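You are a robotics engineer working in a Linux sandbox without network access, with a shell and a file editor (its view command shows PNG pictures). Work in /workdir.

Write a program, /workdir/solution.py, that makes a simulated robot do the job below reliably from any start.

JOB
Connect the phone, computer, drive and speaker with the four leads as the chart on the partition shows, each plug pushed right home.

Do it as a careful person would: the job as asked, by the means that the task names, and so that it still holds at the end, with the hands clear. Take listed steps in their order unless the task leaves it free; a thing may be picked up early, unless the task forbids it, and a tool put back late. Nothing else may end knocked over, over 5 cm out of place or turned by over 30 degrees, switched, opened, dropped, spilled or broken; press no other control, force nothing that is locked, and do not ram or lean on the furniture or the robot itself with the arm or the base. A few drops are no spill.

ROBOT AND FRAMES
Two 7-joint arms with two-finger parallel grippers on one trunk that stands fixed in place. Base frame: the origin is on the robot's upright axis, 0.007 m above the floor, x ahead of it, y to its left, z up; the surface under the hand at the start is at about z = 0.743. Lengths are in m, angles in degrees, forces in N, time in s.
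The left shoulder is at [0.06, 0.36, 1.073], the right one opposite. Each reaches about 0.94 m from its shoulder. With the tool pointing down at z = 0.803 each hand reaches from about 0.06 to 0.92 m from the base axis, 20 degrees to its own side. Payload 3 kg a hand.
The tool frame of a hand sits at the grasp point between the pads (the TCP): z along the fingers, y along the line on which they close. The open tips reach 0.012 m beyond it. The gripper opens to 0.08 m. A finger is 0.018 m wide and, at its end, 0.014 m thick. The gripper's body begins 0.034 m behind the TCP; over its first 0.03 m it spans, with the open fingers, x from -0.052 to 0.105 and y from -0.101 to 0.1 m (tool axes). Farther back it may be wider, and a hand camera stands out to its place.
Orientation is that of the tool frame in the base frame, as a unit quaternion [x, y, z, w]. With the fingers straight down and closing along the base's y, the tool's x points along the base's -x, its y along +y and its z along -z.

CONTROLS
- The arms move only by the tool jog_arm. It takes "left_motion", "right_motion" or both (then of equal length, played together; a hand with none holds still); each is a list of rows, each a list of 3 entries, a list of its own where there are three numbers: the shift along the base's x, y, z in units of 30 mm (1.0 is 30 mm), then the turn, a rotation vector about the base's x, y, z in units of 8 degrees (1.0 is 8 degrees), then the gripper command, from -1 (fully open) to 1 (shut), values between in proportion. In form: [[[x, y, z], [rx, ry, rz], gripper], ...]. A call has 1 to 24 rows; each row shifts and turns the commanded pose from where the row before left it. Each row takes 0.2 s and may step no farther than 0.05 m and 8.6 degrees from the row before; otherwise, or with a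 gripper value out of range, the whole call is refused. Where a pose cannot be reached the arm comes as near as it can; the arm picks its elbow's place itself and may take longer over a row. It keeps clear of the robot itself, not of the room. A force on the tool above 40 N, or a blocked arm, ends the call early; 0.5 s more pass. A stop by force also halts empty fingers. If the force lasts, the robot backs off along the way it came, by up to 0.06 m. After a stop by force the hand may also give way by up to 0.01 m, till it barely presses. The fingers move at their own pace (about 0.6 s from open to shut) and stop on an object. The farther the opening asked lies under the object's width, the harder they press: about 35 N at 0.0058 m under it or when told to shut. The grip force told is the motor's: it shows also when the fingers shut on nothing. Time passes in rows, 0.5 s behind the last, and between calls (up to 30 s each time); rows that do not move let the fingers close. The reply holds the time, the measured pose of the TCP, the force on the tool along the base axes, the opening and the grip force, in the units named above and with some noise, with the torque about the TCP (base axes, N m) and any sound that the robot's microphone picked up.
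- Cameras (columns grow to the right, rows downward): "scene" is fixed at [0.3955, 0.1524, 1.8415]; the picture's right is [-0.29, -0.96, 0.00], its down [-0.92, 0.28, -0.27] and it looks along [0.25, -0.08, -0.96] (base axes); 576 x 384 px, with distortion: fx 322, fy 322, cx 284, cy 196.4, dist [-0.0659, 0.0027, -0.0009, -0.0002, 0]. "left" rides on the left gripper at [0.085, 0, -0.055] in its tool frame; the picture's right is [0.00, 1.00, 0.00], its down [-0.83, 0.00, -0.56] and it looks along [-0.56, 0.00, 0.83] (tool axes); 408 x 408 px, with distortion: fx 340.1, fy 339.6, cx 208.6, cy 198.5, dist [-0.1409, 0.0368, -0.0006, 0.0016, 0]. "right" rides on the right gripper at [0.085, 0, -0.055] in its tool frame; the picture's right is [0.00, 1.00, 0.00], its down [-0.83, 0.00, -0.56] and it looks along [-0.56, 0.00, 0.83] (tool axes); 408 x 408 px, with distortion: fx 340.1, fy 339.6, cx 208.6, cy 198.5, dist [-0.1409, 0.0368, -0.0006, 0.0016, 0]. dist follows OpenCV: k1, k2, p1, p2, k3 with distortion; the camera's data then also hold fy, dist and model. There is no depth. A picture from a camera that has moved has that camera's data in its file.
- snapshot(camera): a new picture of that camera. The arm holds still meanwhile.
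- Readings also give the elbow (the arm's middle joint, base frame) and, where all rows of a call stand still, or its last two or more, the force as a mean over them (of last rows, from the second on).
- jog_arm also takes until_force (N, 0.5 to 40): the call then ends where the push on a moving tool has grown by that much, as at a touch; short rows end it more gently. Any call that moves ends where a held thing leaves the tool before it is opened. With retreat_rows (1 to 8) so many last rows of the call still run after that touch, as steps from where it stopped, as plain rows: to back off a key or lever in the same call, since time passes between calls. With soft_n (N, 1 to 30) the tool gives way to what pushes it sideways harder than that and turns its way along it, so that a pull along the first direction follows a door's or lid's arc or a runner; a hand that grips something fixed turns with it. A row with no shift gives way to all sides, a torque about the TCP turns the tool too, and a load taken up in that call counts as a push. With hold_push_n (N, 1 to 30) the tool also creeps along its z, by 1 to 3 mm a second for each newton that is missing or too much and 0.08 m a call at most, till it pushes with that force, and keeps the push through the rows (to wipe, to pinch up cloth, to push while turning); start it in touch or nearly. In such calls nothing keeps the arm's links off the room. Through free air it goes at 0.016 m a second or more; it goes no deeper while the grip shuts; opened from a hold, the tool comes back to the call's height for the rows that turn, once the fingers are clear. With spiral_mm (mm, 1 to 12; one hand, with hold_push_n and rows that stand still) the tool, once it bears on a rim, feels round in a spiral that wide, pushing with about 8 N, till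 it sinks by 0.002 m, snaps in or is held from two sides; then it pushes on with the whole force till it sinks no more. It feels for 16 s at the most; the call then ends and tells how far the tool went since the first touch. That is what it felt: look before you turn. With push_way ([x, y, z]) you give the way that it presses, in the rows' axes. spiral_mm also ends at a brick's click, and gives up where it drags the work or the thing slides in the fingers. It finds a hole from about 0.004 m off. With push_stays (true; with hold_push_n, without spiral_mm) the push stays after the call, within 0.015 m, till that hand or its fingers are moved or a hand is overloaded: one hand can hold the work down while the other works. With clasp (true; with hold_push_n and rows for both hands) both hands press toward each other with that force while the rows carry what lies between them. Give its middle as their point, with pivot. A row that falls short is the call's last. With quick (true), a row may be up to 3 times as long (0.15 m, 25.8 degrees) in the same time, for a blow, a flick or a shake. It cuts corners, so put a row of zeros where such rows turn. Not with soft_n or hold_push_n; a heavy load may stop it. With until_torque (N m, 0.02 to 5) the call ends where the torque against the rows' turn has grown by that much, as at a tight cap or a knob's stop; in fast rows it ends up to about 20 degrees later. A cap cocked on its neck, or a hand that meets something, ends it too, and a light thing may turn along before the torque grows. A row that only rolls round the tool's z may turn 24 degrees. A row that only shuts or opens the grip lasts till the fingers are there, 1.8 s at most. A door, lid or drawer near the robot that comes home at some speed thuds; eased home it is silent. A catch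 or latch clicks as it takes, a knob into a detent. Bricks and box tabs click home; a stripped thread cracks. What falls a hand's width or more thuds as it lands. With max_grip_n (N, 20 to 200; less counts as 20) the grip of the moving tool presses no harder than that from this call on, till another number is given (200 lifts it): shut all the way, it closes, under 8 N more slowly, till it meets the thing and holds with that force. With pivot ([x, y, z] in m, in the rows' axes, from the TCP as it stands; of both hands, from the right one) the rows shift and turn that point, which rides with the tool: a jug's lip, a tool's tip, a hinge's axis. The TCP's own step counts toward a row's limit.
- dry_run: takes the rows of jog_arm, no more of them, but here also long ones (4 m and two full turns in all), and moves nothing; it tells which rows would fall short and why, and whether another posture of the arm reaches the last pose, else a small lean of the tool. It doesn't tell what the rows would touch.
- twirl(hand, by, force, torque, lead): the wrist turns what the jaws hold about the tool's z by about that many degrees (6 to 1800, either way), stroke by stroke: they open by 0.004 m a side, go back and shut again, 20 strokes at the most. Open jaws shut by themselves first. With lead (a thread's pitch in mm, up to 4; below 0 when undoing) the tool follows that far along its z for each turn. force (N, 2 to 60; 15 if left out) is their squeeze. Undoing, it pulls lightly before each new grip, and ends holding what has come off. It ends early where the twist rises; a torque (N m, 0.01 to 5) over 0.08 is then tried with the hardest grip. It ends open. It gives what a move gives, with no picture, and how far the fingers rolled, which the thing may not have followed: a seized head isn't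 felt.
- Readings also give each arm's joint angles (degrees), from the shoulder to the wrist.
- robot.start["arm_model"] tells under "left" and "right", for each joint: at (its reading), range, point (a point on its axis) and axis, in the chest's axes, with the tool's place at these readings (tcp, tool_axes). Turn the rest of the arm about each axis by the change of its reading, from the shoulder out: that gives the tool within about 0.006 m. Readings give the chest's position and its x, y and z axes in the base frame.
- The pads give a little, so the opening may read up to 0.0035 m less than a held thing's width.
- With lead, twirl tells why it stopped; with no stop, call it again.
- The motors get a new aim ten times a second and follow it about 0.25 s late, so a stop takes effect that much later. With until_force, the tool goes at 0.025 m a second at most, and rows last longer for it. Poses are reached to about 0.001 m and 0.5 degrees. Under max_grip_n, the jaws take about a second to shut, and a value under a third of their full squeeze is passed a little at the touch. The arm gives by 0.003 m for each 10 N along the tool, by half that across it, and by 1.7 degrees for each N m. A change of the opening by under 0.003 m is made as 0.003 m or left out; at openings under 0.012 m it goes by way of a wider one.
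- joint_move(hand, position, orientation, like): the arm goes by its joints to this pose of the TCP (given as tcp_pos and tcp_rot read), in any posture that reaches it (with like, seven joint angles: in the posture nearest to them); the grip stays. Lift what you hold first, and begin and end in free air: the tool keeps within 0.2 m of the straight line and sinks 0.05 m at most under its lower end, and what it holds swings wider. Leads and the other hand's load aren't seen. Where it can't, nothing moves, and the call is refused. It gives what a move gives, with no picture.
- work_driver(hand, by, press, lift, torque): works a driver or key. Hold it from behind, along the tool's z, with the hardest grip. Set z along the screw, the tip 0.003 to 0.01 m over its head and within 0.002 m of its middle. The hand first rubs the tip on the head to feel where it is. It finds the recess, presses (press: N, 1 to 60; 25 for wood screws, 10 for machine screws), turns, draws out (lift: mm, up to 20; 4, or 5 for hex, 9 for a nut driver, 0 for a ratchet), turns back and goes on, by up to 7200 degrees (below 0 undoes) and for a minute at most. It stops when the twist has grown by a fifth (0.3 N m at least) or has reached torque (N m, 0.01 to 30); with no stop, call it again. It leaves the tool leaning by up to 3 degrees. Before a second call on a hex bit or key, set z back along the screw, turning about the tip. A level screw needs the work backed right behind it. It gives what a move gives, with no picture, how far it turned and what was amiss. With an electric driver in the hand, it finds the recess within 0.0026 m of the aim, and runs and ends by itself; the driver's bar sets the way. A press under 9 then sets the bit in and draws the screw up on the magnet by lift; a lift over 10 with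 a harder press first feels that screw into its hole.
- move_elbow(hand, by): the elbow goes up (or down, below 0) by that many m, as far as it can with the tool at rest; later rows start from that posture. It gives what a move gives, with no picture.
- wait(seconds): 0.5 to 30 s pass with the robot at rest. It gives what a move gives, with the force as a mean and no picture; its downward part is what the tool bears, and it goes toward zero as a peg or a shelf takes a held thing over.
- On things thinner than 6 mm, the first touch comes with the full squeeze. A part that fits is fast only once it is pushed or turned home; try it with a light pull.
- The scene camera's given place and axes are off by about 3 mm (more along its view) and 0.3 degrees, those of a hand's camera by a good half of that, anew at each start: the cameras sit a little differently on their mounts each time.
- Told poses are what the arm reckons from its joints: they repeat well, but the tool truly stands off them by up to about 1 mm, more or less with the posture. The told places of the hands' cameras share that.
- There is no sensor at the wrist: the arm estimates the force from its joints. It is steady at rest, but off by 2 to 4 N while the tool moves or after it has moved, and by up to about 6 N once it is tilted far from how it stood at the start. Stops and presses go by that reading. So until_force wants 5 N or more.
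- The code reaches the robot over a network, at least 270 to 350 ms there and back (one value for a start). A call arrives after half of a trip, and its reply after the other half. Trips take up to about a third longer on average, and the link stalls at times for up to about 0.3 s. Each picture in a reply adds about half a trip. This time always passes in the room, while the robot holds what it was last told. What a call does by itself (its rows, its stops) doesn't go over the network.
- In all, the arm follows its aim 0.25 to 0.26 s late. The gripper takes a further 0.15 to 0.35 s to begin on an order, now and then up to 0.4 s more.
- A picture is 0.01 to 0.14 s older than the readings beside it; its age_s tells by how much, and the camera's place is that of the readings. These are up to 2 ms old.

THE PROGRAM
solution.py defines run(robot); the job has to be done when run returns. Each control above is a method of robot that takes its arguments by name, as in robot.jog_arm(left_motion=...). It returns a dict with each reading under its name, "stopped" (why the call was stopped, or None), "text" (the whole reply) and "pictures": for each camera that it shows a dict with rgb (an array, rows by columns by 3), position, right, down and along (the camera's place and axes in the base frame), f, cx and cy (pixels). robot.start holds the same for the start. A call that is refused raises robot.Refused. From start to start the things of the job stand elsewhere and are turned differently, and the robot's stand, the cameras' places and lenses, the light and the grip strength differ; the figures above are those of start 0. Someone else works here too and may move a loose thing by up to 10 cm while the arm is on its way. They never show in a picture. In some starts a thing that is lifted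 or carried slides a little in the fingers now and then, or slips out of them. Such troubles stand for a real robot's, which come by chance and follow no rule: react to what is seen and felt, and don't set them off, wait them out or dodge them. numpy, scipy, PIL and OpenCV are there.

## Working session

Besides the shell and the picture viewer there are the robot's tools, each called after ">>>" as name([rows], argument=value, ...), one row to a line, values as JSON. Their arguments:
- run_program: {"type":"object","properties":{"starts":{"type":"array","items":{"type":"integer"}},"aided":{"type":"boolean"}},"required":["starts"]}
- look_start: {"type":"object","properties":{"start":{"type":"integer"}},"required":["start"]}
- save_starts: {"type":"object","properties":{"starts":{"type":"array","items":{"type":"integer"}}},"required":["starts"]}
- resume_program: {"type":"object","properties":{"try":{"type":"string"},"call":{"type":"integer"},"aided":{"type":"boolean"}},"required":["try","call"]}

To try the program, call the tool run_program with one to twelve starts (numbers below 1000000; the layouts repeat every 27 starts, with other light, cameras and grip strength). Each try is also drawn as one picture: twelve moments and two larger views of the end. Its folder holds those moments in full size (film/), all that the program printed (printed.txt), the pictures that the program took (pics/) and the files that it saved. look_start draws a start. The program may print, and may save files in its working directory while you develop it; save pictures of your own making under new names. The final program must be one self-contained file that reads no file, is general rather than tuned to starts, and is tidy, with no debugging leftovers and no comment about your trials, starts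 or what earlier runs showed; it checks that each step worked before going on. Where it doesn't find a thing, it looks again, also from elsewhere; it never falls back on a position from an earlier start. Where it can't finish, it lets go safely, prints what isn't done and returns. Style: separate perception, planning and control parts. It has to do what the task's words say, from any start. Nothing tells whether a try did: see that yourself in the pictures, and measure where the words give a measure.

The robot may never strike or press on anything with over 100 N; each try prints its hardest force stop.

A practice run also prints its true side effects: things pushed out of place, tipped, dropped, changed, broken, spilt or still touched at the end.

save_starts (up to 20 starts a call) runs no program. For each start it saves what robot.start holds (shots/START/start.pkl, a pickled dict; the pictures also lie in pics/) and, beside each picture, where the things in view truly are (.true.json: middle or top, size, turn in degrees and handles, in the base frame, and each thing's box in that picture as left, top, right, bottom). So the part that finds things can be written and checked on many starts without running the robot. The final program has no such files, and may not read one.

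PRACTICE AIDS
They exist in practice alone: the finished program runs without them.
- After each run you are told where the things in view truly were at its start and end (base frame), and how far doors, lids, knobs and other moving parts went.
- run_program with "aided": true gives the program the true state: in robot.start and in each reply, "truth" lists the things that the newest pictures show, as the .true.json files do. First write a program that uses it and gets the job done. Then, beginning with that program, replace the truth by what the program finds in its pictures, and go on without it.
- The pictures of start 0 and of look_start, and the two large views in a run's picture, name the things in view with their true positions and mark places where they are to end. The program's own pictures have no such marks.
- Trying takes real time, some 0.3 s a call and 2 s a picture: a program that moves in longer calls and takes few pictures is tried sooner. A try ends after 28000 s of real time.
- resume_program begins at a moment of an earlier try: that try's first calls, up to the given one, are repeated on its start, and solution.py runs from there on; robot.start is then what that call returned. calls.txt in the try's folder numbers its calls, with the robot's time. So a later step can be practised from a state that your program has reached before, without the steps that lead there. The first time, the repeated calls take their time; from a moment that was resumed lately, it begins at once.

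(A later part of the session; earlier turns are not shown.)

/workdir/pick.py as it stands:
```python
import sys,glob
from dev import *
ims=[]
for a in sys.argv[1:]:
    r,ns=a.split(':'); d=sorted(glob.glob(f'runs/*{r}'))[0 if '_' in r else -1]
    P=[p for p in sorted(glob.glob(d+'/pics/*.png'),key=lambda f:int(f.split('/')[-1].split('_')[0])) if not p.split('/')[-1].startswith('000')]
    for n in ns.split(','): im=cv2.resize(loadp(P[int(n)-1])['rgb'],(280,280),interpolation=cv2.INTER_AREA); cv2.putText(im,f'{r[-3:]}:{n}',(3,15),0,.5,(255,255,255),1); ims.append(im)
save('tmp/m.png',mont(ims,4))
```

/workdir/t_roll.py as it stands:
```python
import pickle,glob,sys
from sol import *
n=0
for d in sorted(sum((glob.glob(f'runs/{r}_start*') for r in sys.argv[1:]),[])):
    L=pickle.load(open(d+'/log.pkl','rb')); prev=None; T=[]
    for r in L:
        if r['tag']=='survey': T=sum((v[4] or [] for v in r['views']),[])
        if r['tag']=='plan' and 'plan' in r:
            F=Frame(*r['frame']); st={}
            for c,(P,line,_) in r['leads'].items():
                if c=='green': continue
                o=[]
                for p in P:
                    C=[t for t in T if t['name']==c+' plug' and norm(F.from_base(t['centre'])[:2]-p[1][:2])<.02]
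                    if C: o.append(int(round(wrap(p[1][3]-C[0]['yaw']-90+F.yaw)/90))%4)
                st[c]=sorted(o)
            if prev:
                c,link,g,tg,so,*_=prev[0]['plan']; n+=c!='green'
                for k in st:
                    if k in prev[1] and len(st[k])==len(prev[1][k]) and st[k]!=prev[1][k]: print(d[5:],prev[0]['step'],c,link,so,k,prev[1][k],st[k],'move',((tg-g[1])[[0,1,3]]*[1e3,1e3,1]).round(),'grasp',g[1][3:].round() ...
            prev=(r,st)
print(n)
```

```bash
cd /workdir && cat src/d2_plan.py
```

```text
# ---- where a hand fits and reaches ---------------------------------------------------

LEAN = 10               # of the hand against a plug that it is to put in
STAND_OFF = 0.028       # of a plug's nose from its socket while the camera looks at both
LOOP_HEIGHT = 0.04      # a lead that is plugged in may stand off the desk so high
REACH = 0.706           # from a shoulder to its wrist
STRIDE = (LINE_POINTS - 1) // LINKS


def hand_outline(opening):
    """Points on the lower side of a hand, in the tool frame."""
    fingers = [(x, side * (opening / 2 + y), z) for x in (-FINGER_HALF_WIDTH, FINGER_HALF_WIDTH) for side in (-1, 1)
               for y, z in ((FINGER_THICKNESS, TIP), (0.027, -0.035))]
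    body = [(x, y, z) for x, z in ((-0.026, -0.065), (-0.019, -0.0365), (0.019, -0.0365), (0.026, -0.065))
            for y in np.linspace(-0.102, 0.102, 19 if z > -0.05 else 7)]
    extras = [(x, y, z) for x, z in ((-0.052, -0.05), (0.07, -0.036), (0.108, -0.036)) for y in (-0.025, 0, 0.025)]
    return np.array(fingers + body + extras)


def box_distance(points, boxes):
    """How far each set of points keeps from the boxes."""
    x, y, z = np.moveaxis(points, -1, 0).astype(np.float32)
    distance = np.ones(len(points))
    for x0, x1, y0, y1, top in boxes.tolist():
        distance = np.minimum(distance, np.max([x0 - x, x - x1, y0 - y, y - y1, z - top], 0).min(1))
    return distance


def clearance(poses, opening, boxes):
    """How far the hand keeps from the boxes at each pose."""
    points = poses[:, :3, None] + tool_axes(poses[:, 3:]) @ hand_outline(opening).T
    return box_distance(points.transpose(0, 2, 1), boxes)


def finger_room(poses, opening, balls):
    """How far the fingers, and the gap between them, keep from balls given as (x, y, z, radius)."""
    x, y, z = np.moveaxis((balls[..., :3] - poses[:, None, :3]) @ tool_axes(poses[:, 3:]), -1, 0)
    outside = np.abs(y) - opening / 2 - FINGER_THICKNESS - 0.45 * np.maximum(-0.005 - z, 0)
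    return (np.maximum(np.abs(x) - FINGER_HALF_WIDTH, outside) - balls[..., 3]).min(1, initial=1)


def lead_balls(lines, kind):
    """Balls that fill a lead, from the tip of one nose to the other, for each of its lines."""
    ahead = np.arange(1, 7)[:, None] * (BODY / 2 + kind.nose - 0.004) / 6
    ends = [(lines[:, end, None], lines[:, end, None] - lines[:, inner, None]) for end, inner in ((0, 4), (-1, -5))]
    first, last = (place + ahead * way / norm(way)[..., None] for place, way in ends)
    radii = np.r_[[kind.width / 2] * 9, [kind.cable / 2] * (LINE_POINTS - 6), [kind.width / 2] * 9]
    return np.dstack([np.hstack([first[:, ::-1], lines, last]), np.tile(radii, (len(lines), 1))])


def stretch(shoulder, poses):
    """How far from the shoulder the wrist is at each pose."""
    along = tool_axes(poses[:, 3:])[:, :, 2]
    flange = poses[:, :3] - 0.207 * along - shoulder
    outward = flange - along * (flange * along).sum(1, keepdims=True)
    return norm(flange - 0.088 * outward / norm(outward)[:, None])


def strain(side, shoulder, poses):
    """Above 0 for poses that overstretch that arm, take it too near the other or turn its wrist too far."""
    flange = poses[:, :3] - 0.207 * tool_axes(poses[:, 3:])[:, :, 2] - shoulder
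    reach, twist = stretch(shoulder, poses), SIDES[side] * (poses[:, 3] - heading_of(flange))
    inward_twist = 150 - 60 * ramp(poses[:, 1], 0.2, 0.4)      # it swings the elbow out, toward the wall
    return np.max([(reach - REACH) / 0.1, (0.25 - reach) / 0.1, (np.abs(poses[:, 1] - shoulder[1]) - 0.56) / 0.1,
                   (twist - 112) / 60, (-twist - inward_twist) / 60], 0)


def standing(tips, angles, opening):
    """Poses at which the middle of the finger tips is over these places, and their lowest corner on the desk."""
    roll, lean = np.sin(np.radians(np.abs(angles[:, 1:]))).T
    tips = np.c_[tips, (opening / 2 + FINGER_THICKNESS) * roll + FINGER_HALF_WIDTH * lean]
    return np.c_[tips - TIP * tool_axes(angles)[:, :, 2], angles]


def hand_at_mouth(socket, hold):
    """The pose of a hand that holds a plug so, with the plug at the socket's mouth and as level as can be."""
    angles = (0, 0, hold[5] + np.clip(-hold[5], 2, 22))
    middle = (0, socket.y, SOCKET_HEIGHT) - axes_of(angles)[:, 0] * (socket.kind.nose + BODY / 2)
    return carried(ORIGIN, hold, np.r_[middle, angles])


def passes_over(starts, ends, lines):
    """Whether the straight ways between these places lead over those lines."""
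    ways = np.stack(np.broadcast_arrays(starts[..., :2], ends[..., :2]), -2)
    return crossings(ways, lines[..., ::STRIDE, :2]).any((-1, -2))


# ---- what to do next -----------------------------------------------------------------

@dataclass
class Grasp:
    side: str
    pose: np.ndarray
    opening: float
    risk: float


@dataclass
class Step:
    """Take a lead by one of its links, and put that plug into a socket or lay the lead down elsewhere."""
    colour: str
    link: int
    plug: Plug              # None for a hold on the cable
    grasp: Grasp
    target: np.ndarray
    socket: Socket
    cost: float
    outcome: np.ndarray


class Planner:
    """Chooses the step after which the least work is left; costs count in steps."""

    def __init__(self, leads, wiring, cartridges, shoulders, history):
        self.leads, self.wiring, self.cartridges = leads, wiring, cartridges
        self.shoulders, self.history = shoulders, history
        seated = [plug.socket for lead in leads.values() for plug in lead.plugs if plug.socket]
        self.boxes = np.vstack([FIXTURES, cartridges,
                                *([-BODY - BOOT, 0, socket.y - 0.009, socket.y + 0.009, 0.034] for socket in seated)])
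        self.balls = {colour: lead_balls(lead.line[None], wiring[colour][0].kind) for colour, lead in leads.items()}
        self.sockets = {}
        for colour, lead in leads.items():
            first, second = lead.plugs
            left, right = wiring[colour]
            swapped = first.socket is right or second.socket is left or (
                not first.socket and not second.socket and first.pose[1] < second.pose[1])
            self.sockets[colour] = (right, left) if swapped else (left, right)

    def balls_besides(self, colour):
        return np.hstack([balls if other != colour else balls[:, :0] for other, balls in self.balls.items()])

    def linked(self, colour, other):
        """Whether two leads are wound round each other, so that neither is on top."""
        return other in self.leads[colour].under and colour in self.leads[other].under

    def swing(self, colour, socket, heading):
        """A plug's heading, counted so that turning it to 0 leaves the lead in an open loop."""
        outward = 90 if socket is self.wiring[colour][0] else -90
        return outward + wrap(heading - outward)

    def approach(self, socket):
        x = -BODY / 2 - socket.kind.nose - STAND_OFF - 0.003
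        return np.array([x, socket.y, SOCKET_HEIGHT + 0.008, 0, 0, LEAN])

    def sides_for(self, socket):
        home = moved(self.approach(socket), (STAND_OFF + socket.kind.nose + 0.004, 0, 0))
        strains = {side: strain(side, self.shoulders[side], home[None])[0] for side in SIDES}
        return [side for side in SIDES if strains[side] <= max(min(strains.values()), -0.05)]

    def setbacks_near(self, colour, places, within=0.02):
        return sum((norm(places[..., :2] - step.grasp.pose[:2]) < within) * 1.0
                   for step, worked in self.history if step.colour == colour and not worked)

    def shifts_near(self, colour, places):
        return sum((norm(places[..., :2] - step.target[:2]) < 0.04) * 1.0
                   for step, _ in self.history if step.colour == colour and not step.socket)

    def grasps(self, colour, link, yaw=None):
        """The best grasps of a lead's link, for each hand and way round; with yaw, those fit to plug it in."""
        lead, kind = self.leads[colour], self.wiring[colour][0].kind
        plug = {0: lead.plugs[0], LINKS - 1: lead.plugs[1]}.get(link)
        index = link * STRIDE + STRIDE // 2
        own = self.balls[colour][:, np.abs(np.arange(-6, LINE_POINTS + 6) - index) > 11]
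        balls = np.hstack([own, self.balls_besides(colour)])
        if plug is None:
            place, heading = lead.line[index], heading_of(lead.line[index + 2] - lead.line[index - 2])
            width, highest = kind.cable, 0.0027
            choices = product((0,), (-20, 0, 20, 160, 180, 200), (0, -4, 4, -7, 7), (0, -12, 12))
        else:
            place, heading = plug.pose[:3], plug.pose[3]
            width, highest = kind.width, 0.004 if kind.round else 0.52 * kind.height
            rolls = (0, -4, 4, -7, 7, -10, 10, -12, 12, -14, 14)
            choices = (product((-0.001, -0.010, 0.009), (0, 180), rolls, (0, -15, 15)) if yaw is None
                       else product((-0.001, -0.005, 0.002), (0,), rolls, (LEAN, LEAN - 4)))
        choices = np.array(list(choices), float)
        tips, best = place[:2] + choices[:, :1] * direction(heading), {}
        for gap in (0.012, 0.006):
            poses = standing(tips, choices[:, 1:] + [heading, 0, 0], width + gap)
            room, clear = finger_room(poses, width + gap, balls), clearance(poses, width + gap, self.boxes)
            raised = ((width + gap) / 2 + FINGER_THICKNESS) * np.sin(np.radians(np.abs(poses[:, 4])))
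            risks = (0.35 * ramp(room, 0.007, 0) + 2.5 * ramp(room, 0, -0.012) + 0.3 * ramp(clear, 0.007, 0.001)
                     + 0.3 * (raised / highest) ** 2 + 0.1 * (gap < 0.01) + 12 * np.abs(choices[:, 0] - choices[0, 0])
                     + 0.2 * np.abs(np.sin(np.radians(choices[:, 1]))) + 0.08 * (choices[:, 3] != choices[0, 3])
                     + 0.8 * self.setbacks_near(colour, place) + 1.5 * ramp(place[2], 0.008, 0.025))
            for side, shoulder in self.shoulders.items():
                poses[:, 3] = wrist_yaw(side, shoulder, place, poses[:, 3]) if yaw is None else yaw
                strains = strain(side, shoulder, poses)
                own_risks = risks + 0.15 * ramp(strains, -0.4, 0)
                for i in np.flatnonzero((clear > 0.001) & (raised <= highest) & (strains < 0)):
                    way = (side, choices[i, 1] > 90)
                    if way not in best or own_risks[i] < best[way].risk:
                        best[way] = Grasp(side, poses[i].copy(), width + gap, own_risks[i])
        return list(best.values())

    def trouble(self, colour, socket, lines, balls):
        """The extra work before the plug at the start of these lines can go to its socket."""
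        places, yaws = lines[:, 0, :2], self.swing(colour, socket, heading_of(lines[:, 0] - lines[:, 4]))
        opening = socket.kind.width + 0.008
        leans = np.full(len(yaws), LEAN)
        level, rolled = (standing(places, np.c_[yaws, roll * np.sin(np.radians(yaws)), leans], opening)
                         for roll in (0, -8))
        clear = np.maximum(clearance(level, opening, self.boxes), clearance(rolled, opening, self.boxes))
        strains = np.min([strain(side, self.shoulders[side], level) for side in self.sides_for(socket)], 0)
        room = 1
        for other in balls:
            room = np.minimum(room, finger_room(level, opening, other))
        total = (ramp(clear, 0.006, 0.001) + 0.6 * ramp(clear, 0.02, -0.04)
                 + ramp(strains, -0.2, 0) + 0.6 * ramp(strains, 0, 1.5)
                 + 0.7 * ramp(room, 0.004, -0.004) + 0.4 * ramp(room, 0.02, -0.015)
                 + 0.7 * self.setbacks_near(colour, places))
        return 1.4 * np.minimum(total, 0.6 + 0.4 * total)

    def work_left(self, moving, outcomes, plugged):
        """The work left with the moving lead in each of those lines, and that plug of it home."""
        lines = {colour: outcomes if colour == moving else lead.line[None] for colour, lead in self.leads.items()}
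        balls = {**self.balls, moving: lead_balls(outcomes, self.wiring[moving][0].kind)}
        loose = {colour: [end for end, plug in enumerate(lead.plugs) if not plug.socket and plug is not plugged]
                 for colour, lead in self.leads.items()}
        work = np.zeros(len(outcomes))
        for colour, lead in self.leads.items():
            others = [other for other in lines if other != colour]
            for end in loose[colour]:
                own, own_balls = (points[:, ::-1] if end else points for points in (lines[colour], balls[colour]))
                around = [own_balls[:, 5 * STRIDE:], *(balls[other] for other in others)]
                work += 1 + self.trouble(colour, self.sockets[colour][end], own, around)
            for other in (other for other in others if loose[colour] and not self.linked(colour, other)):
                count = crossings(lines[colour][:, ::STRIDE], lines[other][:, ::STRIDE]).sum((1, 2))
                under = count > (0 if other in lead.under else np.inf if other != moving
                                 else int(colour in self.leads[moving].under))
                work += under * (0.7 - 0.25 * len(loose[other]))
                for end in loose[colour]:
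                    hooked = passes_over(lines[colour][:, -end], self.approach(self.sockets[colour][end]), lines[other])
                    work += under * hooked * (0.9 - 0.35 * len(loose[other]))
        return work

    def upset(self, colour, link, motions, outcomes):
        """The risk that moving a lead so tangles or strains it, drags others along or takes it out of view."""
        lead, index = self.leads[colour], link * STRIDE + STRIDE // 2
        x, y = outcomes[..., 0], outcomes[..., 1]
        risk = (3 * ramp(y.max(1), max(DESK[3] - 0.07, lead.line[:, 1].max()), DESK[3] + 0.03)
                + 3 * ramp(x.min(1), min(DESK[0] + 0.11, lead.line[:, 0].min()), DESK[0] - 0.01)
                + 3 * ramp(y.min(1), DESK[2] + 0.1, DESK[2])
                + 0.8 * ramp(box_distance(outcomes, self.cartridges), 0.02, 0))
        for other, lying in self.leads.items():
            if other in lead.under and not self.linked(colour, other):
                risk += 2 * passes_over(lead.line[index], outcomes[:, index], lying.line)
            if other != colour and not all(plug.socket for plug in lying.plugs):
                swept = passes_over(lead.line[::2 * STRIDE], outcomes[:, ::2 * STRIDE], lying.line)
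                risk += 0.3 * (other in lead.under) + 0.6 * swept.mean(1)
        if motions[0, 3] + sum(bool(plug.socket) for plug in lead.plugs) < 2:
            bends = np.radians(wrap(np.diff(heading_of(np.diff(outcomes[:, ::STRIDE], axis=1)))))
            onward = direction(heading_of(lead.line[LINE_POINTS // 2] - lead.line[index]))
            risk += 0.4 * ramp((bends ** 2).sum(1), 1, 2.5) + 0.5 * ramp(motions[:, :2] @ onward, 0.1, 0.2)
        for plug, line, links in zip(lead.plugs, (lead.line, lead.line[::-1]), (link, LINKS - 1 - link)):
            if plug.socket:
                near, far = line[links * STRIDE, :2], line[(links + 1) * STRIDE, :2]
                held = (near + far) / 2 + motions[:, :2] - 0.03 * direction(heading_of(far - near) + motions[:, 2])
                slack = (links + 0.5) * length_of(line) / LINKS - 0.07 - norm(held - plug.points([-0.04, 0, 0])[:2])
                risk += ramp(slack, 0.03, 0.01) + 100 * (slack < 0.005)
        return risk + 0.5 * norm(motions[:, :2]) + np.abs(motions[:, 2]) / 1500

    def connections(self, colour):
        lead = self.leads[colour]
        for plug, socket, link in zip(lead.plugs, self.sockets[colour], (0, LINKS - 1)):
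            yaw = self.swing(colour, socket, plug.pose[3])
            grasps = [] if plug.socket else self.grasps(colour, link, yaw)
            grasps = [grasp for grasp in grasps if grasp.side in self.sides_for(socket)]
            if grasps:
                grasp = min(grasps, key=lambda grasp: grasp.risk)
                way = Plug.seated(colour, socket).points([-0.012, 0, 0]) - plug.points([-0.012, 0, 0])
                motions = np.array([[*way[:2], -yaw, 1]])
                outcomes = forecast(lead, link, motions)
                cost = (1 + grasp.risk + self.upset(colour, link, motions, outcomes)
                        + self.work_left(colour, outcomes, plug))
                yield Step(colour, link, plug, grasp, self.approach(socket), socket, cost[0], outcomes[0])

    def shifts(self, colour):
        lead = self.leads[colour]
        motions = np.array([(*far * direction(way), yaw, 0) for far in (0.04, 0.08, 0.14, 0.21, 0.29)
                            for way in range(0, 360, 30) for yaw in (0, -35, 35, -75, 75)])
        others = self.balls_besides(colour)
        lately = [step for step, _ in reversed(self.history)]
        weariness = (0.15 * sum(step.colour == colour and not step.socket for step in lately[:6])
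                     + 0.2 * len(list(takewhile(lambda step: not step.socket, lately))[1:]))
        work_now = self.work_left(colour, lead.line[None], None)
        for links, plug in (([0], lead.plugs[0]), ([2, 3, 4], None), ([5, 6, 7], None), ([8, 9, 10], None),
                            ([13, 12, 11], None), ([LINKS - 1], lead.plugs[1])):
            if plug and plug.socket:
                continue
            link, grasps = min(((link, self.grasps(colour, link)) for link in links),
                               key=lambda choice: round(min((grasp.risk for grasp in choice[1]), default=99), 1))
            if not grasps:
                continue
            middle = lead.line[link * STRIDE + STRIDE // 2]
            targets, risks = [], []
            for grasp in grasps:
                tip = grasp.pose[:3] + TIP * tool_axes(grasp.pose[3:])[:, 2] - middle
                tips = middle[:2] + motions[:, :2] + norm(tip[:2]) * direction(heading_of(tip) + motions[:, 2])
                poses = standing(tips, grasp.pose[3:] * [1, 0, 1] + motions[:, 2:3] * [1, 0, 0], grasp.opening)
                fits = ((strain(grasp.side, self.shoulders[grasp.side], poses) < 0) & (tips[:, 0] < -0.04)
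                        & (tips[:, 0] > DESK[0] + 0.04) & (tips[:, 1] < DESK[3] - 0.04)
                        & (clearance(poses, grasp.opening, self.boxes) > 0.004))
                crowded = 0.5 * ramp(finger_room(poses, grasp.opening, others), 0.008, 0)
                targets.append(poses)
                risks.append(np.where(fits, grasp.risk + crowded + 0.3 * self.shifts_near(colour, poses), np.inf))
            possible = np.flatnonzero(np.isfinite(np.min(risks, 0)))
            if len(possible):
                outcomes = forecast(lead, link, motions[possible])
                work = self.work_left(colour, outcomes, None)
                costs = (1 + weariness + 0.15 * (plug is None) + np.min(risks, 0)[possible] + work
                         + self.upset(colour, link, motions[possible], outcomes) + 3 * ramp(work_now - work, 0.5, 0.1))
                best = possible[np.argmin(costs)]
                choice = np.argmin(risks, 0)[best]
                yield Step(colour, link, plug, grasps[choice], targets[choice][best], None, costs.min(),
                           outcomes[np.argmin(costs)])

    def next_step(self):
        steps = [step for colour, lead in self.leads.items() if not all(plug.socket for plug in lead.plugs)
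                 for step in (*self.connections(colour), *self.shifts(colour))]
        return min(steps, key=lambda step: step.cost, default=None)

    def spare_place(self, colour, side, hand):
        """Where a hand that is in front of a socket can lay its plug down with room to take it again."""
        opening = self.wiring[colour][0].kind.width + 0.012
        offsets = np.array(list(product((-0.08, -0.11, -0.14, -0.17, -0.20, -0.23), (0, -0.02, 0.02, -0.04, 0.04))))
        poses = standing(offsets + [0, hand[1]], np.tile(hand[3:], (len(offsets), 1)), opening)
        room = np.minimum(finger_room(poses, opening, self.balls_besides(colour)),
                          clearance(poses, opening, self.boxes))
        reach = max((norm(poses[:, :2] - plug.pose[:2]) for plug in self.leads[colour].plugs
                     if plug.socket and abs(plug.socket.y - hand[1]) > 0.02), default=0, key=np.max)
        return poses[np.argmin(ramp(room, 0.015, -0.015) + norm(offsets) + ramp(reach, 0.18, 0.22)
                               + ramp(strain(side, self.shoulders[side], poses), -0.1, 0))]

    def way_to_tip(self, plug, hand):
        """To which side a plug is tipped over: where there is room, at first toward the bulge of its lead."""
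        ways, line = direction(hand[3] + np.array([90, -90])), self.leads[plug.colour].line[:, :2]
        bulge = (line.mean(0) - line[[0, -1]].mean(0)) * (-1) ** (self.setbacks_near(plug.colour, hand, 1) // 2)
        room = clearance(np.array([moved(hand, np.r_[0.026 * way, 0.012]) for way in ways]), 0.026, self.boxes)
        return ways[np.argmax((ways @ bulge > 0) + 2 * (room > 0.002))]

    def way_out(self, plug, hand, opening):
        """The poses, if any, by which a plug is drawn back before it is lifted, lest its nose catch another lead."""
        back = moved(hand, np.r_[-0.02 * direction(plug.pose[3]), 0.003])[None]
        nose = plug.points([(BODY + plug.kind.nose) / 2, 0, 0])
        covered = norm(self.balls_besides(plug.colour)[0, :, :2] - nose[:2]).min(initial=1) < 0.018
        return back[covered & (clearance(back, opening, self.boxes) > 0.003)]

    def carry_height(self, colour, start, end, opening):
        """The lowest height at which the TCP can go from one pose to another over the other things."""
        poses = np.linspace(start, end, 30)
        height = max(start[2], end[2]) + 0.012
        for other, balls in self.balls.items():
            near = norm(balls[0, :, None, :2] - poses[:, :2]).min(1) < 0.05
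            if other != colour and near.any():
                floating = LOOP_HEIGHT * any(plug.socket for plug in self.leads[other].plugs)
                height = max(height, max(balls[0, near, 2:].sum(1).max(), floating) + TIP + 0.016)
        poses[:, 2] = height
        while clearance(poses, opening, self.boxes).min() < 0.005 and poses[0, 2] < 0.075:
            poses[:, 2] += 0.005
        return poses[0, 2]
```

```bash
cd /workdir && grep -c "^#" runs/030_start*/log.txt | tr '\n' ' '; echo; grep PRINT runs/030_start*/log.txt | grep -v 297 | cut -c6-120; python3 t_roll.py 030 028 | cut -c1-150
```

```text
runs/030_start297/log.txt:46 runs/030_start298/log.txt:16 runs/030_start299/log.txt:19 runs/030_start300/log.txt:21 runs/030_start301/log.txt:15 runs/030_start302/log.txt:15 runs/030_start303/log.txt:12 runs/030_start304/log.txt:19 runs/030_start305/log.txt:15 runs/030_start306/log.txt:16 runs/030_start308/log.txt:15 runs/030_start309/log.txt:16 
030_start298/log.txt:PRINT red lead: the plug didn't go in; looking again
030_start298/log.txt:PRINT red lead: the plug didn't go in; looking again
030_start301/log.txt:PRINT blue lead: the fingers didn't get a proper hold; looking again
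030_start301/log.txt:PRINT red lead: the plug didn't go in; looking again
030_start302/log.txt:PRINT red lead: the plug didn't go in; looking again
030_start302/log.txt:PRINT red lead: the plug didn't go in; looking again
030_start302/log.txt:PRINT red lead: the fingers didn't get a proper hold; looking again
030_start304/log.txt:PRINT red lead: the plug didn't go in; looking again
030_start305/log.txt:PRINT blue lead: the fingers didn't get a proper hold; looking again
030_start309/log.txt:PRINT blue lead: the plug lay on its side; looking again
030_start309/log.txt:PRINT blue lead: the plug lay on its side; looking again
028_start203 8 yellow 2 None yellow [0, 0] [1, 3] move [-69.  40.   0.] grasp [91.  0.  0.]
028_start206 5 green 15 None blue [0, 0] [1, 3] move [  7. -29.  75.] grasp [-74.   0.   0.]
028_start206 9 blue 0 None blue [1, 3] [0, 1] move [ 76.  39. -35.] grasp [98.  0.  0.]
028_start206 11 yellow 15 network B blue [0, 1] [1, 3] move [126.  57. -81.] grasp [81.  0. 10.]
030_start297 8 yellow 5 None yellow [0, 0] [2, 3] move [ 70. 121. -35.] grasp [-93.   0.   0.]
030_start297 8 yellow 5 None blue [0, 0] [0, 3] move [ 70. 121. -35.] grasp [-93.   0.   0.]
030_start297 9 red 5 None red [0, 0] [0, 2] move [ 20. -35.  75.] grasp [-77.   0.   0.]
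030_start297 17 red 13 None red [0, 2] [0, 3] move [ 20. -35. -35.] grasp [61.  0.  0.]
030_start297 20 red 8 None red [0, 3] [0, 2] move [ 69. -40.  75.] grasp [-83.   0.   0.]
030_start297 29 yellow 0 None yellow [2, 3] [1, 3] move [  0. -80.   0.] grasp [-88.   0.   0.]
030_start297 30 yellow 5 None yellow [1, 3] [3, 3] move [40.  0.  0.] grasp [86.  0.  0.]
030_start297 31 yellow 15 network B yellow [3, 3] [0, 3] move [ 81.  25. -69.] grasp [69.  0. 10.]
030_start297 33 yellow 0 None yellow [0, 3] [1, 3] move [-69. -40.   0.] grasp [-102.    0.    0.]
030_start297 34 yellow 2 None yellow [1, 3] [0, 0] move [35. 20.  0.] grasp [62.  0.  0.]
030_start297 43 blue 15 phone PC blue [0, 3] [0, 0] move [  54. -196.  -26.] grasp [26.  0. 10.]
030_start309 6 blue 2 None blue [0, 0] [1, 3] move [  0.  40. -75.] grasp [119.   0.   0.]
030_start309 10 blue 15 phone PC blue [1, 3] [0, 0] move [ 124. -200.  -81.] grasp [81.  0. 10.]
318
```

```bash
cd /workdir && python3 pick.py 030_start297:42,46,113,116,118,126,166,170,187,190,192,216 && cat src/d1_rod.py && sed -n 1,110p src/a_parts.py
```

```text
# ======================================================================================
# Planning
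# ======================================================================================

# ---- how a lead moves ----------------------------------------------------------------

LINKS = 16
STIFFNESS = 1.8e-3      # a cable's bending stiffness over its friction on the desk, in m^3
SET = 0.45              # the share of its present bends that a cable keeps when it is free
PLUG_DRAG = 0.12        # a plug drags like so many m of cable
LIFTED = 4              # so many links are off the desk beside a hand or a socket


def forecast(lead, link, motions, steps=10):
    """The lines in which a lead will lie once that link of it is moved by (x, y, yaw) and let go.

    The lead is taken for a springy chain that drags on the desk.  A motion's fourth entry tells
    whether the link then stays where it is, as in a socket.
    """
    nodes = resample(lead.line[:, :2], LINKS + 1)
    lengths, angles = norm(np.diff(nodes, axis=0)), np.unwrap(np.radians(heading_of(np.diff(nodes, axis=0))))
    first = np.r_[nodes[0], angles]
    bend = np.diff(np.eye(LINKS + 2)[2:], axis=0)
    spring = bend.T @ bend * STIFFNESS / lengths.mean()
    before = np.tri(LINKS + 1, LINKS, -1)
    index = np.arange(LINKS + 1)
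    friction = lengths.mean() + PLUG_DRAG * (index % LINKS == 0)
    gripped, fixed = np.abs(index - link - 0.5) < 1, np.zeros(LINKS + 1, bool)
    for plug, end in zip(lead.plugs, (0, LINKS)):
        if plug.socket:
            fixed |= np.abs(index - end) < 2
            friction[np.abs(index - end) <= LIFTED] = 0.001
    lifted = np.where(np.abs(index - link - 0.5) < LIFTED, 0.001, friction)

    def places(state):
        links = lengths[:, None] * direction(np.degrees(state[:, 2:]))
        return state[:, None, :2] + before @ links, links

    def settle(state, anchors, held, drag, rounds):
        for done in range(rounds):
            points, links = places(state)
            slide = norm(points - anchors) + (0.001 if done else 0.02)
            weights = np.repeat(np.where(held, 3000.0, drag / slide)[..., None], 2, -1)
            pull = weights * (anchors - points)
            pull[..., 0] -= 200 * np.maximum(points[..., 0] + 0.012, 0)
            weights[..., 0] += 200 * (points[..., 0] > -0.012)
            swing = (links[..., ::-1] * [-1, 1]).transpose(0, 2, 1)[:, None] * before[:, None]
            slope = np.concatenate([np.broadcast_to(np.eye(2), (*swing.shape[:3], 2)), swing], -1)
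            slope = slope.reshape(len(state), -1, LINKS + 2).transpose(0, 2, 1)
            curvature = (slope * weights.reshape(len(state), 1, -1)) @ slope.transpose(0, 2, 1) + spring
            push = slope @ pull.reshape(len(state), -1, 1) - ((state - SET * first) @ spring)[..., None]
            change = np.linalg.solve(curvature + 0.005 * np.eye(LINKS + 2), push)[..., 0]
            state = state + change / np.maximum(np.abs(change).max(1, keepdims=True) / 0.4, 1)
        return state

    state = np.tile(first, (len(motions), 1))
    for part in np.linspace(0, 1, steps + 1)[1:]:
        anchors = places(state)[0]
        middle = nodes[gripped].mean(0) + part * motions[:, :2]
        half = lengths[link] / 2 * direction(np.degrees(angles[link]) + part * motions[:, 2])
        anchors[:, link], anchors[:, link + 1] = middle - half, middle + half
        state = settle(state, anchors, gripped | fixed, lifted, 4)
    stays = motions[:, 3:] > 0
    state = settle(state, places(state)[0], gripped & stays | fixed, np.where(stays, lifted, friction), 10)
    spread = np.array([np.interp(np.linspace(0, LINKS, LINE_POINTS), index, unit) for unit in np.eye(LINKS + 1)])
    return np.dstack([spread.T @ places(state)[0], np.tile(lead.line[:, 2], (len(state), 1))])
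"""Connect the desk's devices with the four leads, as the chart on the partition shows.

Lengths are in m and angles in degrees.  Once the row of sockets is found, everything is in the
desk frame: its origin is on the desk under the computer's OUT socket, x points into the sockets,
y along the row to the left and z up.
"""
import re
from contextlib import suppress
from dataclasses import dataclass, field, replace
from functools import cached_property
from itertools import combinations, product, takewhile

import cv2
import numpy as np
from scipy import ndimage
from scipy.optimize import least_squares, minimize
from scipy.signal import find_peaks
from scipy.spatial.transform import Rotation

# ======================================================================================
# The parts and their geometry
# ======================================================================================


@dataclass(frozen=True)
class Kind:
    """A type of connector."""
    width: float        # of the plug's body
    height: float
    nose: float         # length of the part that goes into the socket
    boot: float         # radius of the strain relief where it leaves the body
    cable: float        # diameter
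    hole: tuple         # half the width and half the height of the socket's opening
    round: bool = False


LAN = Kind(0.014, 0.012, 0.013, 0.0037, 0.0045, (0.0065, 0.0047))
USB = Kind(0.017, 0.010, 0.009, 0.0035, 0.0042, (0.0065, 0.0029))
JACK = Kind(0.010, 0.010, 0.014, 0.0045, 0.0040, (0.0023, 0.0023), round=True)
BODY = 0.028            # length of a plug's body; a plug's place is the middle of its body
BOOT = 0.010
LEAD_LENGTH = 0.385     # from plug to plug
LINE_POINTS = 97
CELL = 0.002            # of the grids on which the desk is searched


@dataclass(frozen=True)
class Socket:
    name: str
    kind: Kind
    y: float


SOCKETS = [             # from left to right, on the desk as on the chart
    Socket("network A", LAN, 0.390), Socket("network B", LAN, 0.354),
    Socket("phone LAN", LAN, 0.276), Socket("phone PC", LAN, 0.206),
    Socket("computer LAN", LAN, 0.120), Socket("computer USB", USB, 0.078),
    Socket("computer MIC", JACK, 0.038), Socket("computer OUT", JACK, 0.0),
    Socket("drive USB", USB, -0.072), Socket("speaker IN", JACK, -0.158)]
SOCKET_HEIGHT = 0.027
BEZEL = (0.011, 0.009)  # half the width and half the height of the light frame round a socket

FIXTURES = np.array([   # boxes that stand on the desk: x from, x to, y from, y to, top
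    [0.000, 0.060, 0.336, 0.408, 0.052],        # network outlet
    [0.000, 0.125, 0.162, 0.320, 0.057],        # phone
    [0.004, 0.140, 0.170, 0.222, 0.083],        # its handset
    [0.000, 0.130, -0.196, 0.143, 0.052],       # computer, drive and speaker
    [-1.000, 1.000, 0.535, 1.000, 1.000],       # the wall on the left
    [-0.140, 1.000, -1.000, -0.365, 0.130]])    # the printer

DESK_HEIGHT = 0.75      # roughly, in the base frame
CHART_X = 0.36          # the partition
DESK = (-0.46, 0.0, -0.36, 0.468)               # the free part of the desk: x from, x to, y from, y to

HUES = {"red": 0, "yellow": 48, "green": 133, "blue": -140}

SIDES = {"left": 1, "right": -1}
_TILT = np.arctan2(0.085, 0.125)
CAMERA_PLACE = np.array([0.085, 0.0, -0.055])   # a hand camera and its axes in the tool frame
CAMERA_AXES = np.array([[0, 1, 0], [-np.cos(_TILT), 0, -np.sin(_TILT)], [-np.sin(_TILT), 0, np.cos(_TILT)]])
FULL_OPENING = 0.08
TIP = 0.012             # reach of the fingers beyond the TCP
FINGER_HALF_WIDTH = 0.009
FINGER_THICKNESS = 0.014
PAD_GIVE = 0.0009       # the opening reads so much less than a held thing's width
ARM_GIVE = 0.00028      # in m for each N
POINTING_DOWN = np.diag([-1.0, 1.0, -1.0])
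ORIGIN = np.zeros(6)    # a pose is a place with a yaw, a roll and a lean


def turn(axis, angle):
    return Rotation.from_euler(axis, angle, degrees=True).as_matrix()


def axes_of(angles):
    """Axes from a yaw, a sideways roll (left side up) and a backward lean (front up)."""
    return turn("ZXY", np.asarray(angles, float) * [1, 1, -1])


def angles_of(axes):
    return Rotation.from_matrix(axes).as_euler("ZXY", degrees=True) * [1, 1, -1]


def tool_axes(angles):
    return axes_of(angles) @ POINTING_DOWN


def tool_angles(axes):
    return angles_of(axes @ POINTING_DOWN)
```

View /workdir/tmp/m.png

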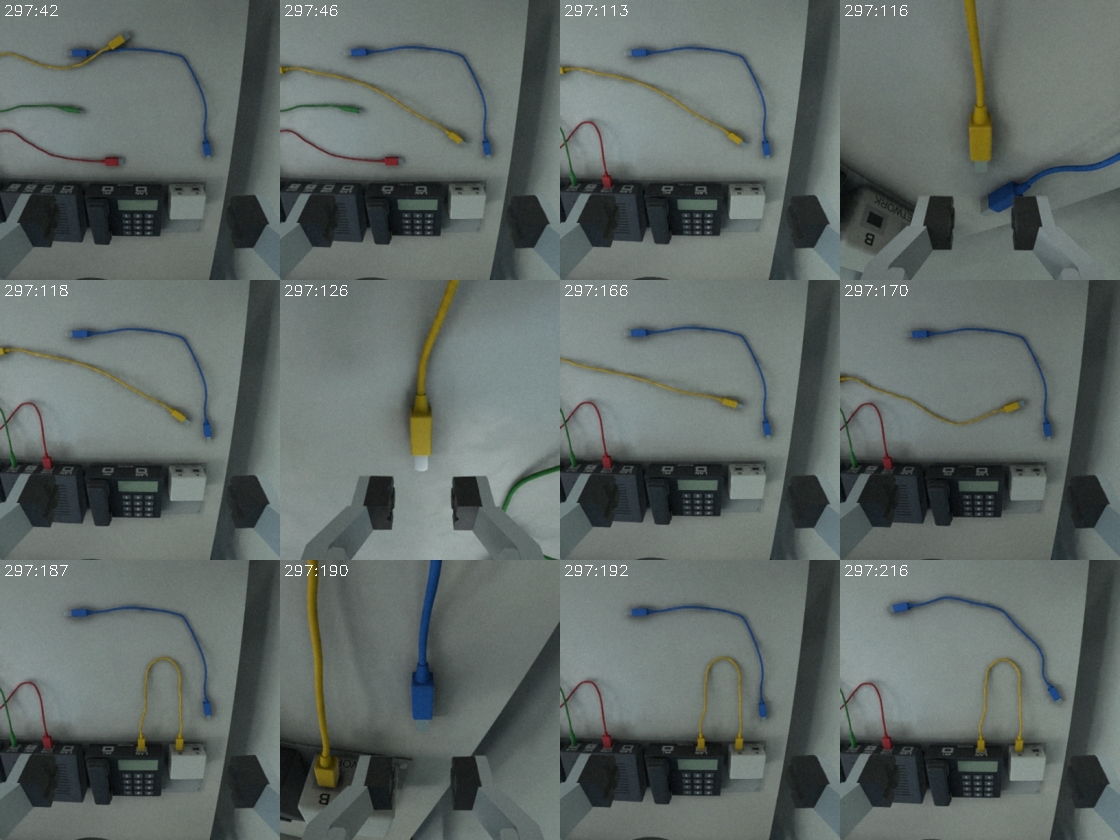

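```bash
cd /workdir && cat mkres.py callno.py; echo ----; cat exp/b2.py; ls exp; python3 callno.py 030_start297 10 plan; sed -n 110,213p src/a_parts.py
```

```text
"""usage: mkres.py RUN body.py : solution.py = sources + logging + a run() that rebuilds the job's state from that run"""
import sys,pickle,numpy as np,subprocess
d='runs/'+sys.argv[1]; L=pickle.load(open(d+'/log.pkl','rb')); r=[r for r in L if r['tag']=='survey'][0]; V=r['views']
S=pickle.load(open('shots/0/start.pkl','rb')); ink=[x for x in L if x['tag']=='plan'][0]['ink']
subprocess.run('./build.sh'); s=open('solution.py').read()
s+=f'''
def _run(robot):
    J=Job.__new__(Job); A=J.arms=Arms.__new__(Arms); A.robot=robot; A.reply=robot.start; A.sounds=set(); A.frame=Frame({tuple(map(float,r['frame'][0]))},{float(r['frame'][1])})
    A.grips={{s:1. if A.reply[s+'_grip_force']>10 else float(np.clip(1-2*A.opening(s)/.08,-1,1)) for s in SIDES}}; A.mounts={{'left':np.array({V[0][2].tolist()}),'right':np.array({V[1][2].tolist()})}}
    M={S['arm_model']}; A.linkages={{s:Linkage(M[s],robot.start['chest position']) for s in SIDES}}
    N={{s.name:s for s in SOCKETS}}; J.wiring={{'red':[N['computer USB'],N['drive USB']],'yellow':[N['network B'],N['phone LAN']],'green':[N['computer OUT'],N['speaker IN']],'blue':[N['phone PC'],N['computer LAN']]}}
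    J.home=set(); J.history=[]; J.cartridges=np.array({ink.tolist()}); note('job',job=J); _S['seq'].append('>'); side=min(SIDES,key=lambda s:A.pose(s)[2])
'''+''.join('    '+l for l in open(sys.argv[2]))
open('solution.py','w').write(s)
import sys
from show import *
d='runs/'+sys.argv[1]; C=[(int(l.split()[0]),float(l.split()[1])) for l in open(d+'/calls.txt')]
for r in load(d):
    if r['step']==int(sys.argv[2]) and r['tag'] in sys.argv[3:]: print(r['tag'],min(C,key=lambda c:abs(c[1]-r['t']))[0],end='; '); F=r['frame']
print(np.round(F[0],4).tolist(),round(F[1],2))
----
J.home={p.socket for l in J.survey(0).values() for p in l.plugs if p.socket}
try: J.connect_all()
except Setback as e: print('Stopped',e)
print(len(J.open_ends()).__str__()+' open')
b1.py
b2.py
b3.py
dbg.py
head.py
s1.py
s2.py
w.py
w0.py
plan 245; [0.6887, 0.0132, 0.7437] 2.98


def wrap(angle):
    return (angle + 180) % 360 - 180


def direction(heading):
    return np.stack([np.cos(np.radians(heading)), np.sin(np.radians(heading))], -1)


def heading_of(vector):
    return np.degrees(np.arctan2(vector[..., 1], vector[..., 0]))


def norm(vectors):
    return np.linalg.norm(vectors, axis=-1)


def ramp(value, zero_at, one_at):
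    return np.clip((value - zero_at) / (one_at - zero_at), 0, 1)


def length_of(line):
    return norm(np.diff(line, axis=0)).sum()


def resample(line, count):
    """So many evenly spaced points along a polyline."""
    along = np.r_[0, np.cumsum(norm(np.diff(line, axis=0)))]
    return np.stack([np.interp(np.linspace(0, along[-1], count), along, c) for c in line.T], -1)


def box_corners(box):
    return np.array(list(product(box[0:2], box[2:4], (0, box[4]))))


@dataclass(frozen=True)
class Frame:
    """An upright frame, given in the base frame."""
    origin: tuple = (0.0, 0.0, 0.0)
    yaw: float = 0.0

    @property
    def axes(self):
        return turn("z", self.yaw)

    def from_base(self, points):
        return (np.asarray(points) - self.origin) @ self.axes

    def to_base(self, points):
        return np.asarray(points) @ self.axes.T + self.origin


def moved(pose, by):
    return pose + np.r_[by, 0, 0, 0]


def carried(pose, start, end):
    """Where a pose goes that rides along with another from start to end."""
    change = axes_of(end[3:]) @ axes_of(start[3:]).T
    return np.r_[end[:3] + change @ (pose[:3] - start[:3]), angles_of(change @ axes_of(pose[3:]))]


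def crossings(first, second):
    """Which segments of two polylines cross, seen from above."""
    def straddled(line, points):
        along, to = np.diff(line, axis=-2)[..., None, :], points[..., None, :, :] - line[..., :-1, None, :]
        return np.diff(along[..., 0] * to[..., 1] > along[..., 1] * to[..., 0])

    return straddled(first, second) & straddled(second, first).swapaxes(-1, -2)


def wrist_yaw(side, shoulder, place, yaw):
    """That yaw, give or take a full turn, as the wrist of that arm comes to it."""
    middle = heading_of(place - shoulder) - 45 * SIDES[side]
    return middle + wrap(yaw - middle)


def looking_at(target, distance, yaw, lean):
    """The pose from which the hand's camera has the target in the middle of its picture."""
    axes = tool_axes((yaw, 0, lean))
    return np.r_[target - axes @ (CAMERA_PLACE + distance * CAMERA_AXES[2]), yaw, 0, lean]


@dataclass(eq=False)
class Plug:
    colour: str
    kind: Kind
    pose: np.ndarray            # the middle of its body, and its yaw, roll and lean; its x is its nose
    socket: Socket = None       # the one that it sits in

    def points(self, local):
        return self.pose[:3] + np.asarray(local) @ axes_of(self.pose[3:]).T

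    @classmethod
    def seated(cls, colour, socket):
        return cls(colour, socket.kind, np.array([-BODY / 2, socket.y, SOCKET_HEIGHT, 0, 0, 0]), socket)


@dataclass(eq=False)
class Lead:
    plugs: list
    line: np.ndarray            # evenly spaced points from the first plug to the second
    under: set = field(default_factory=set)     # the colours of the leads that lie on it
```

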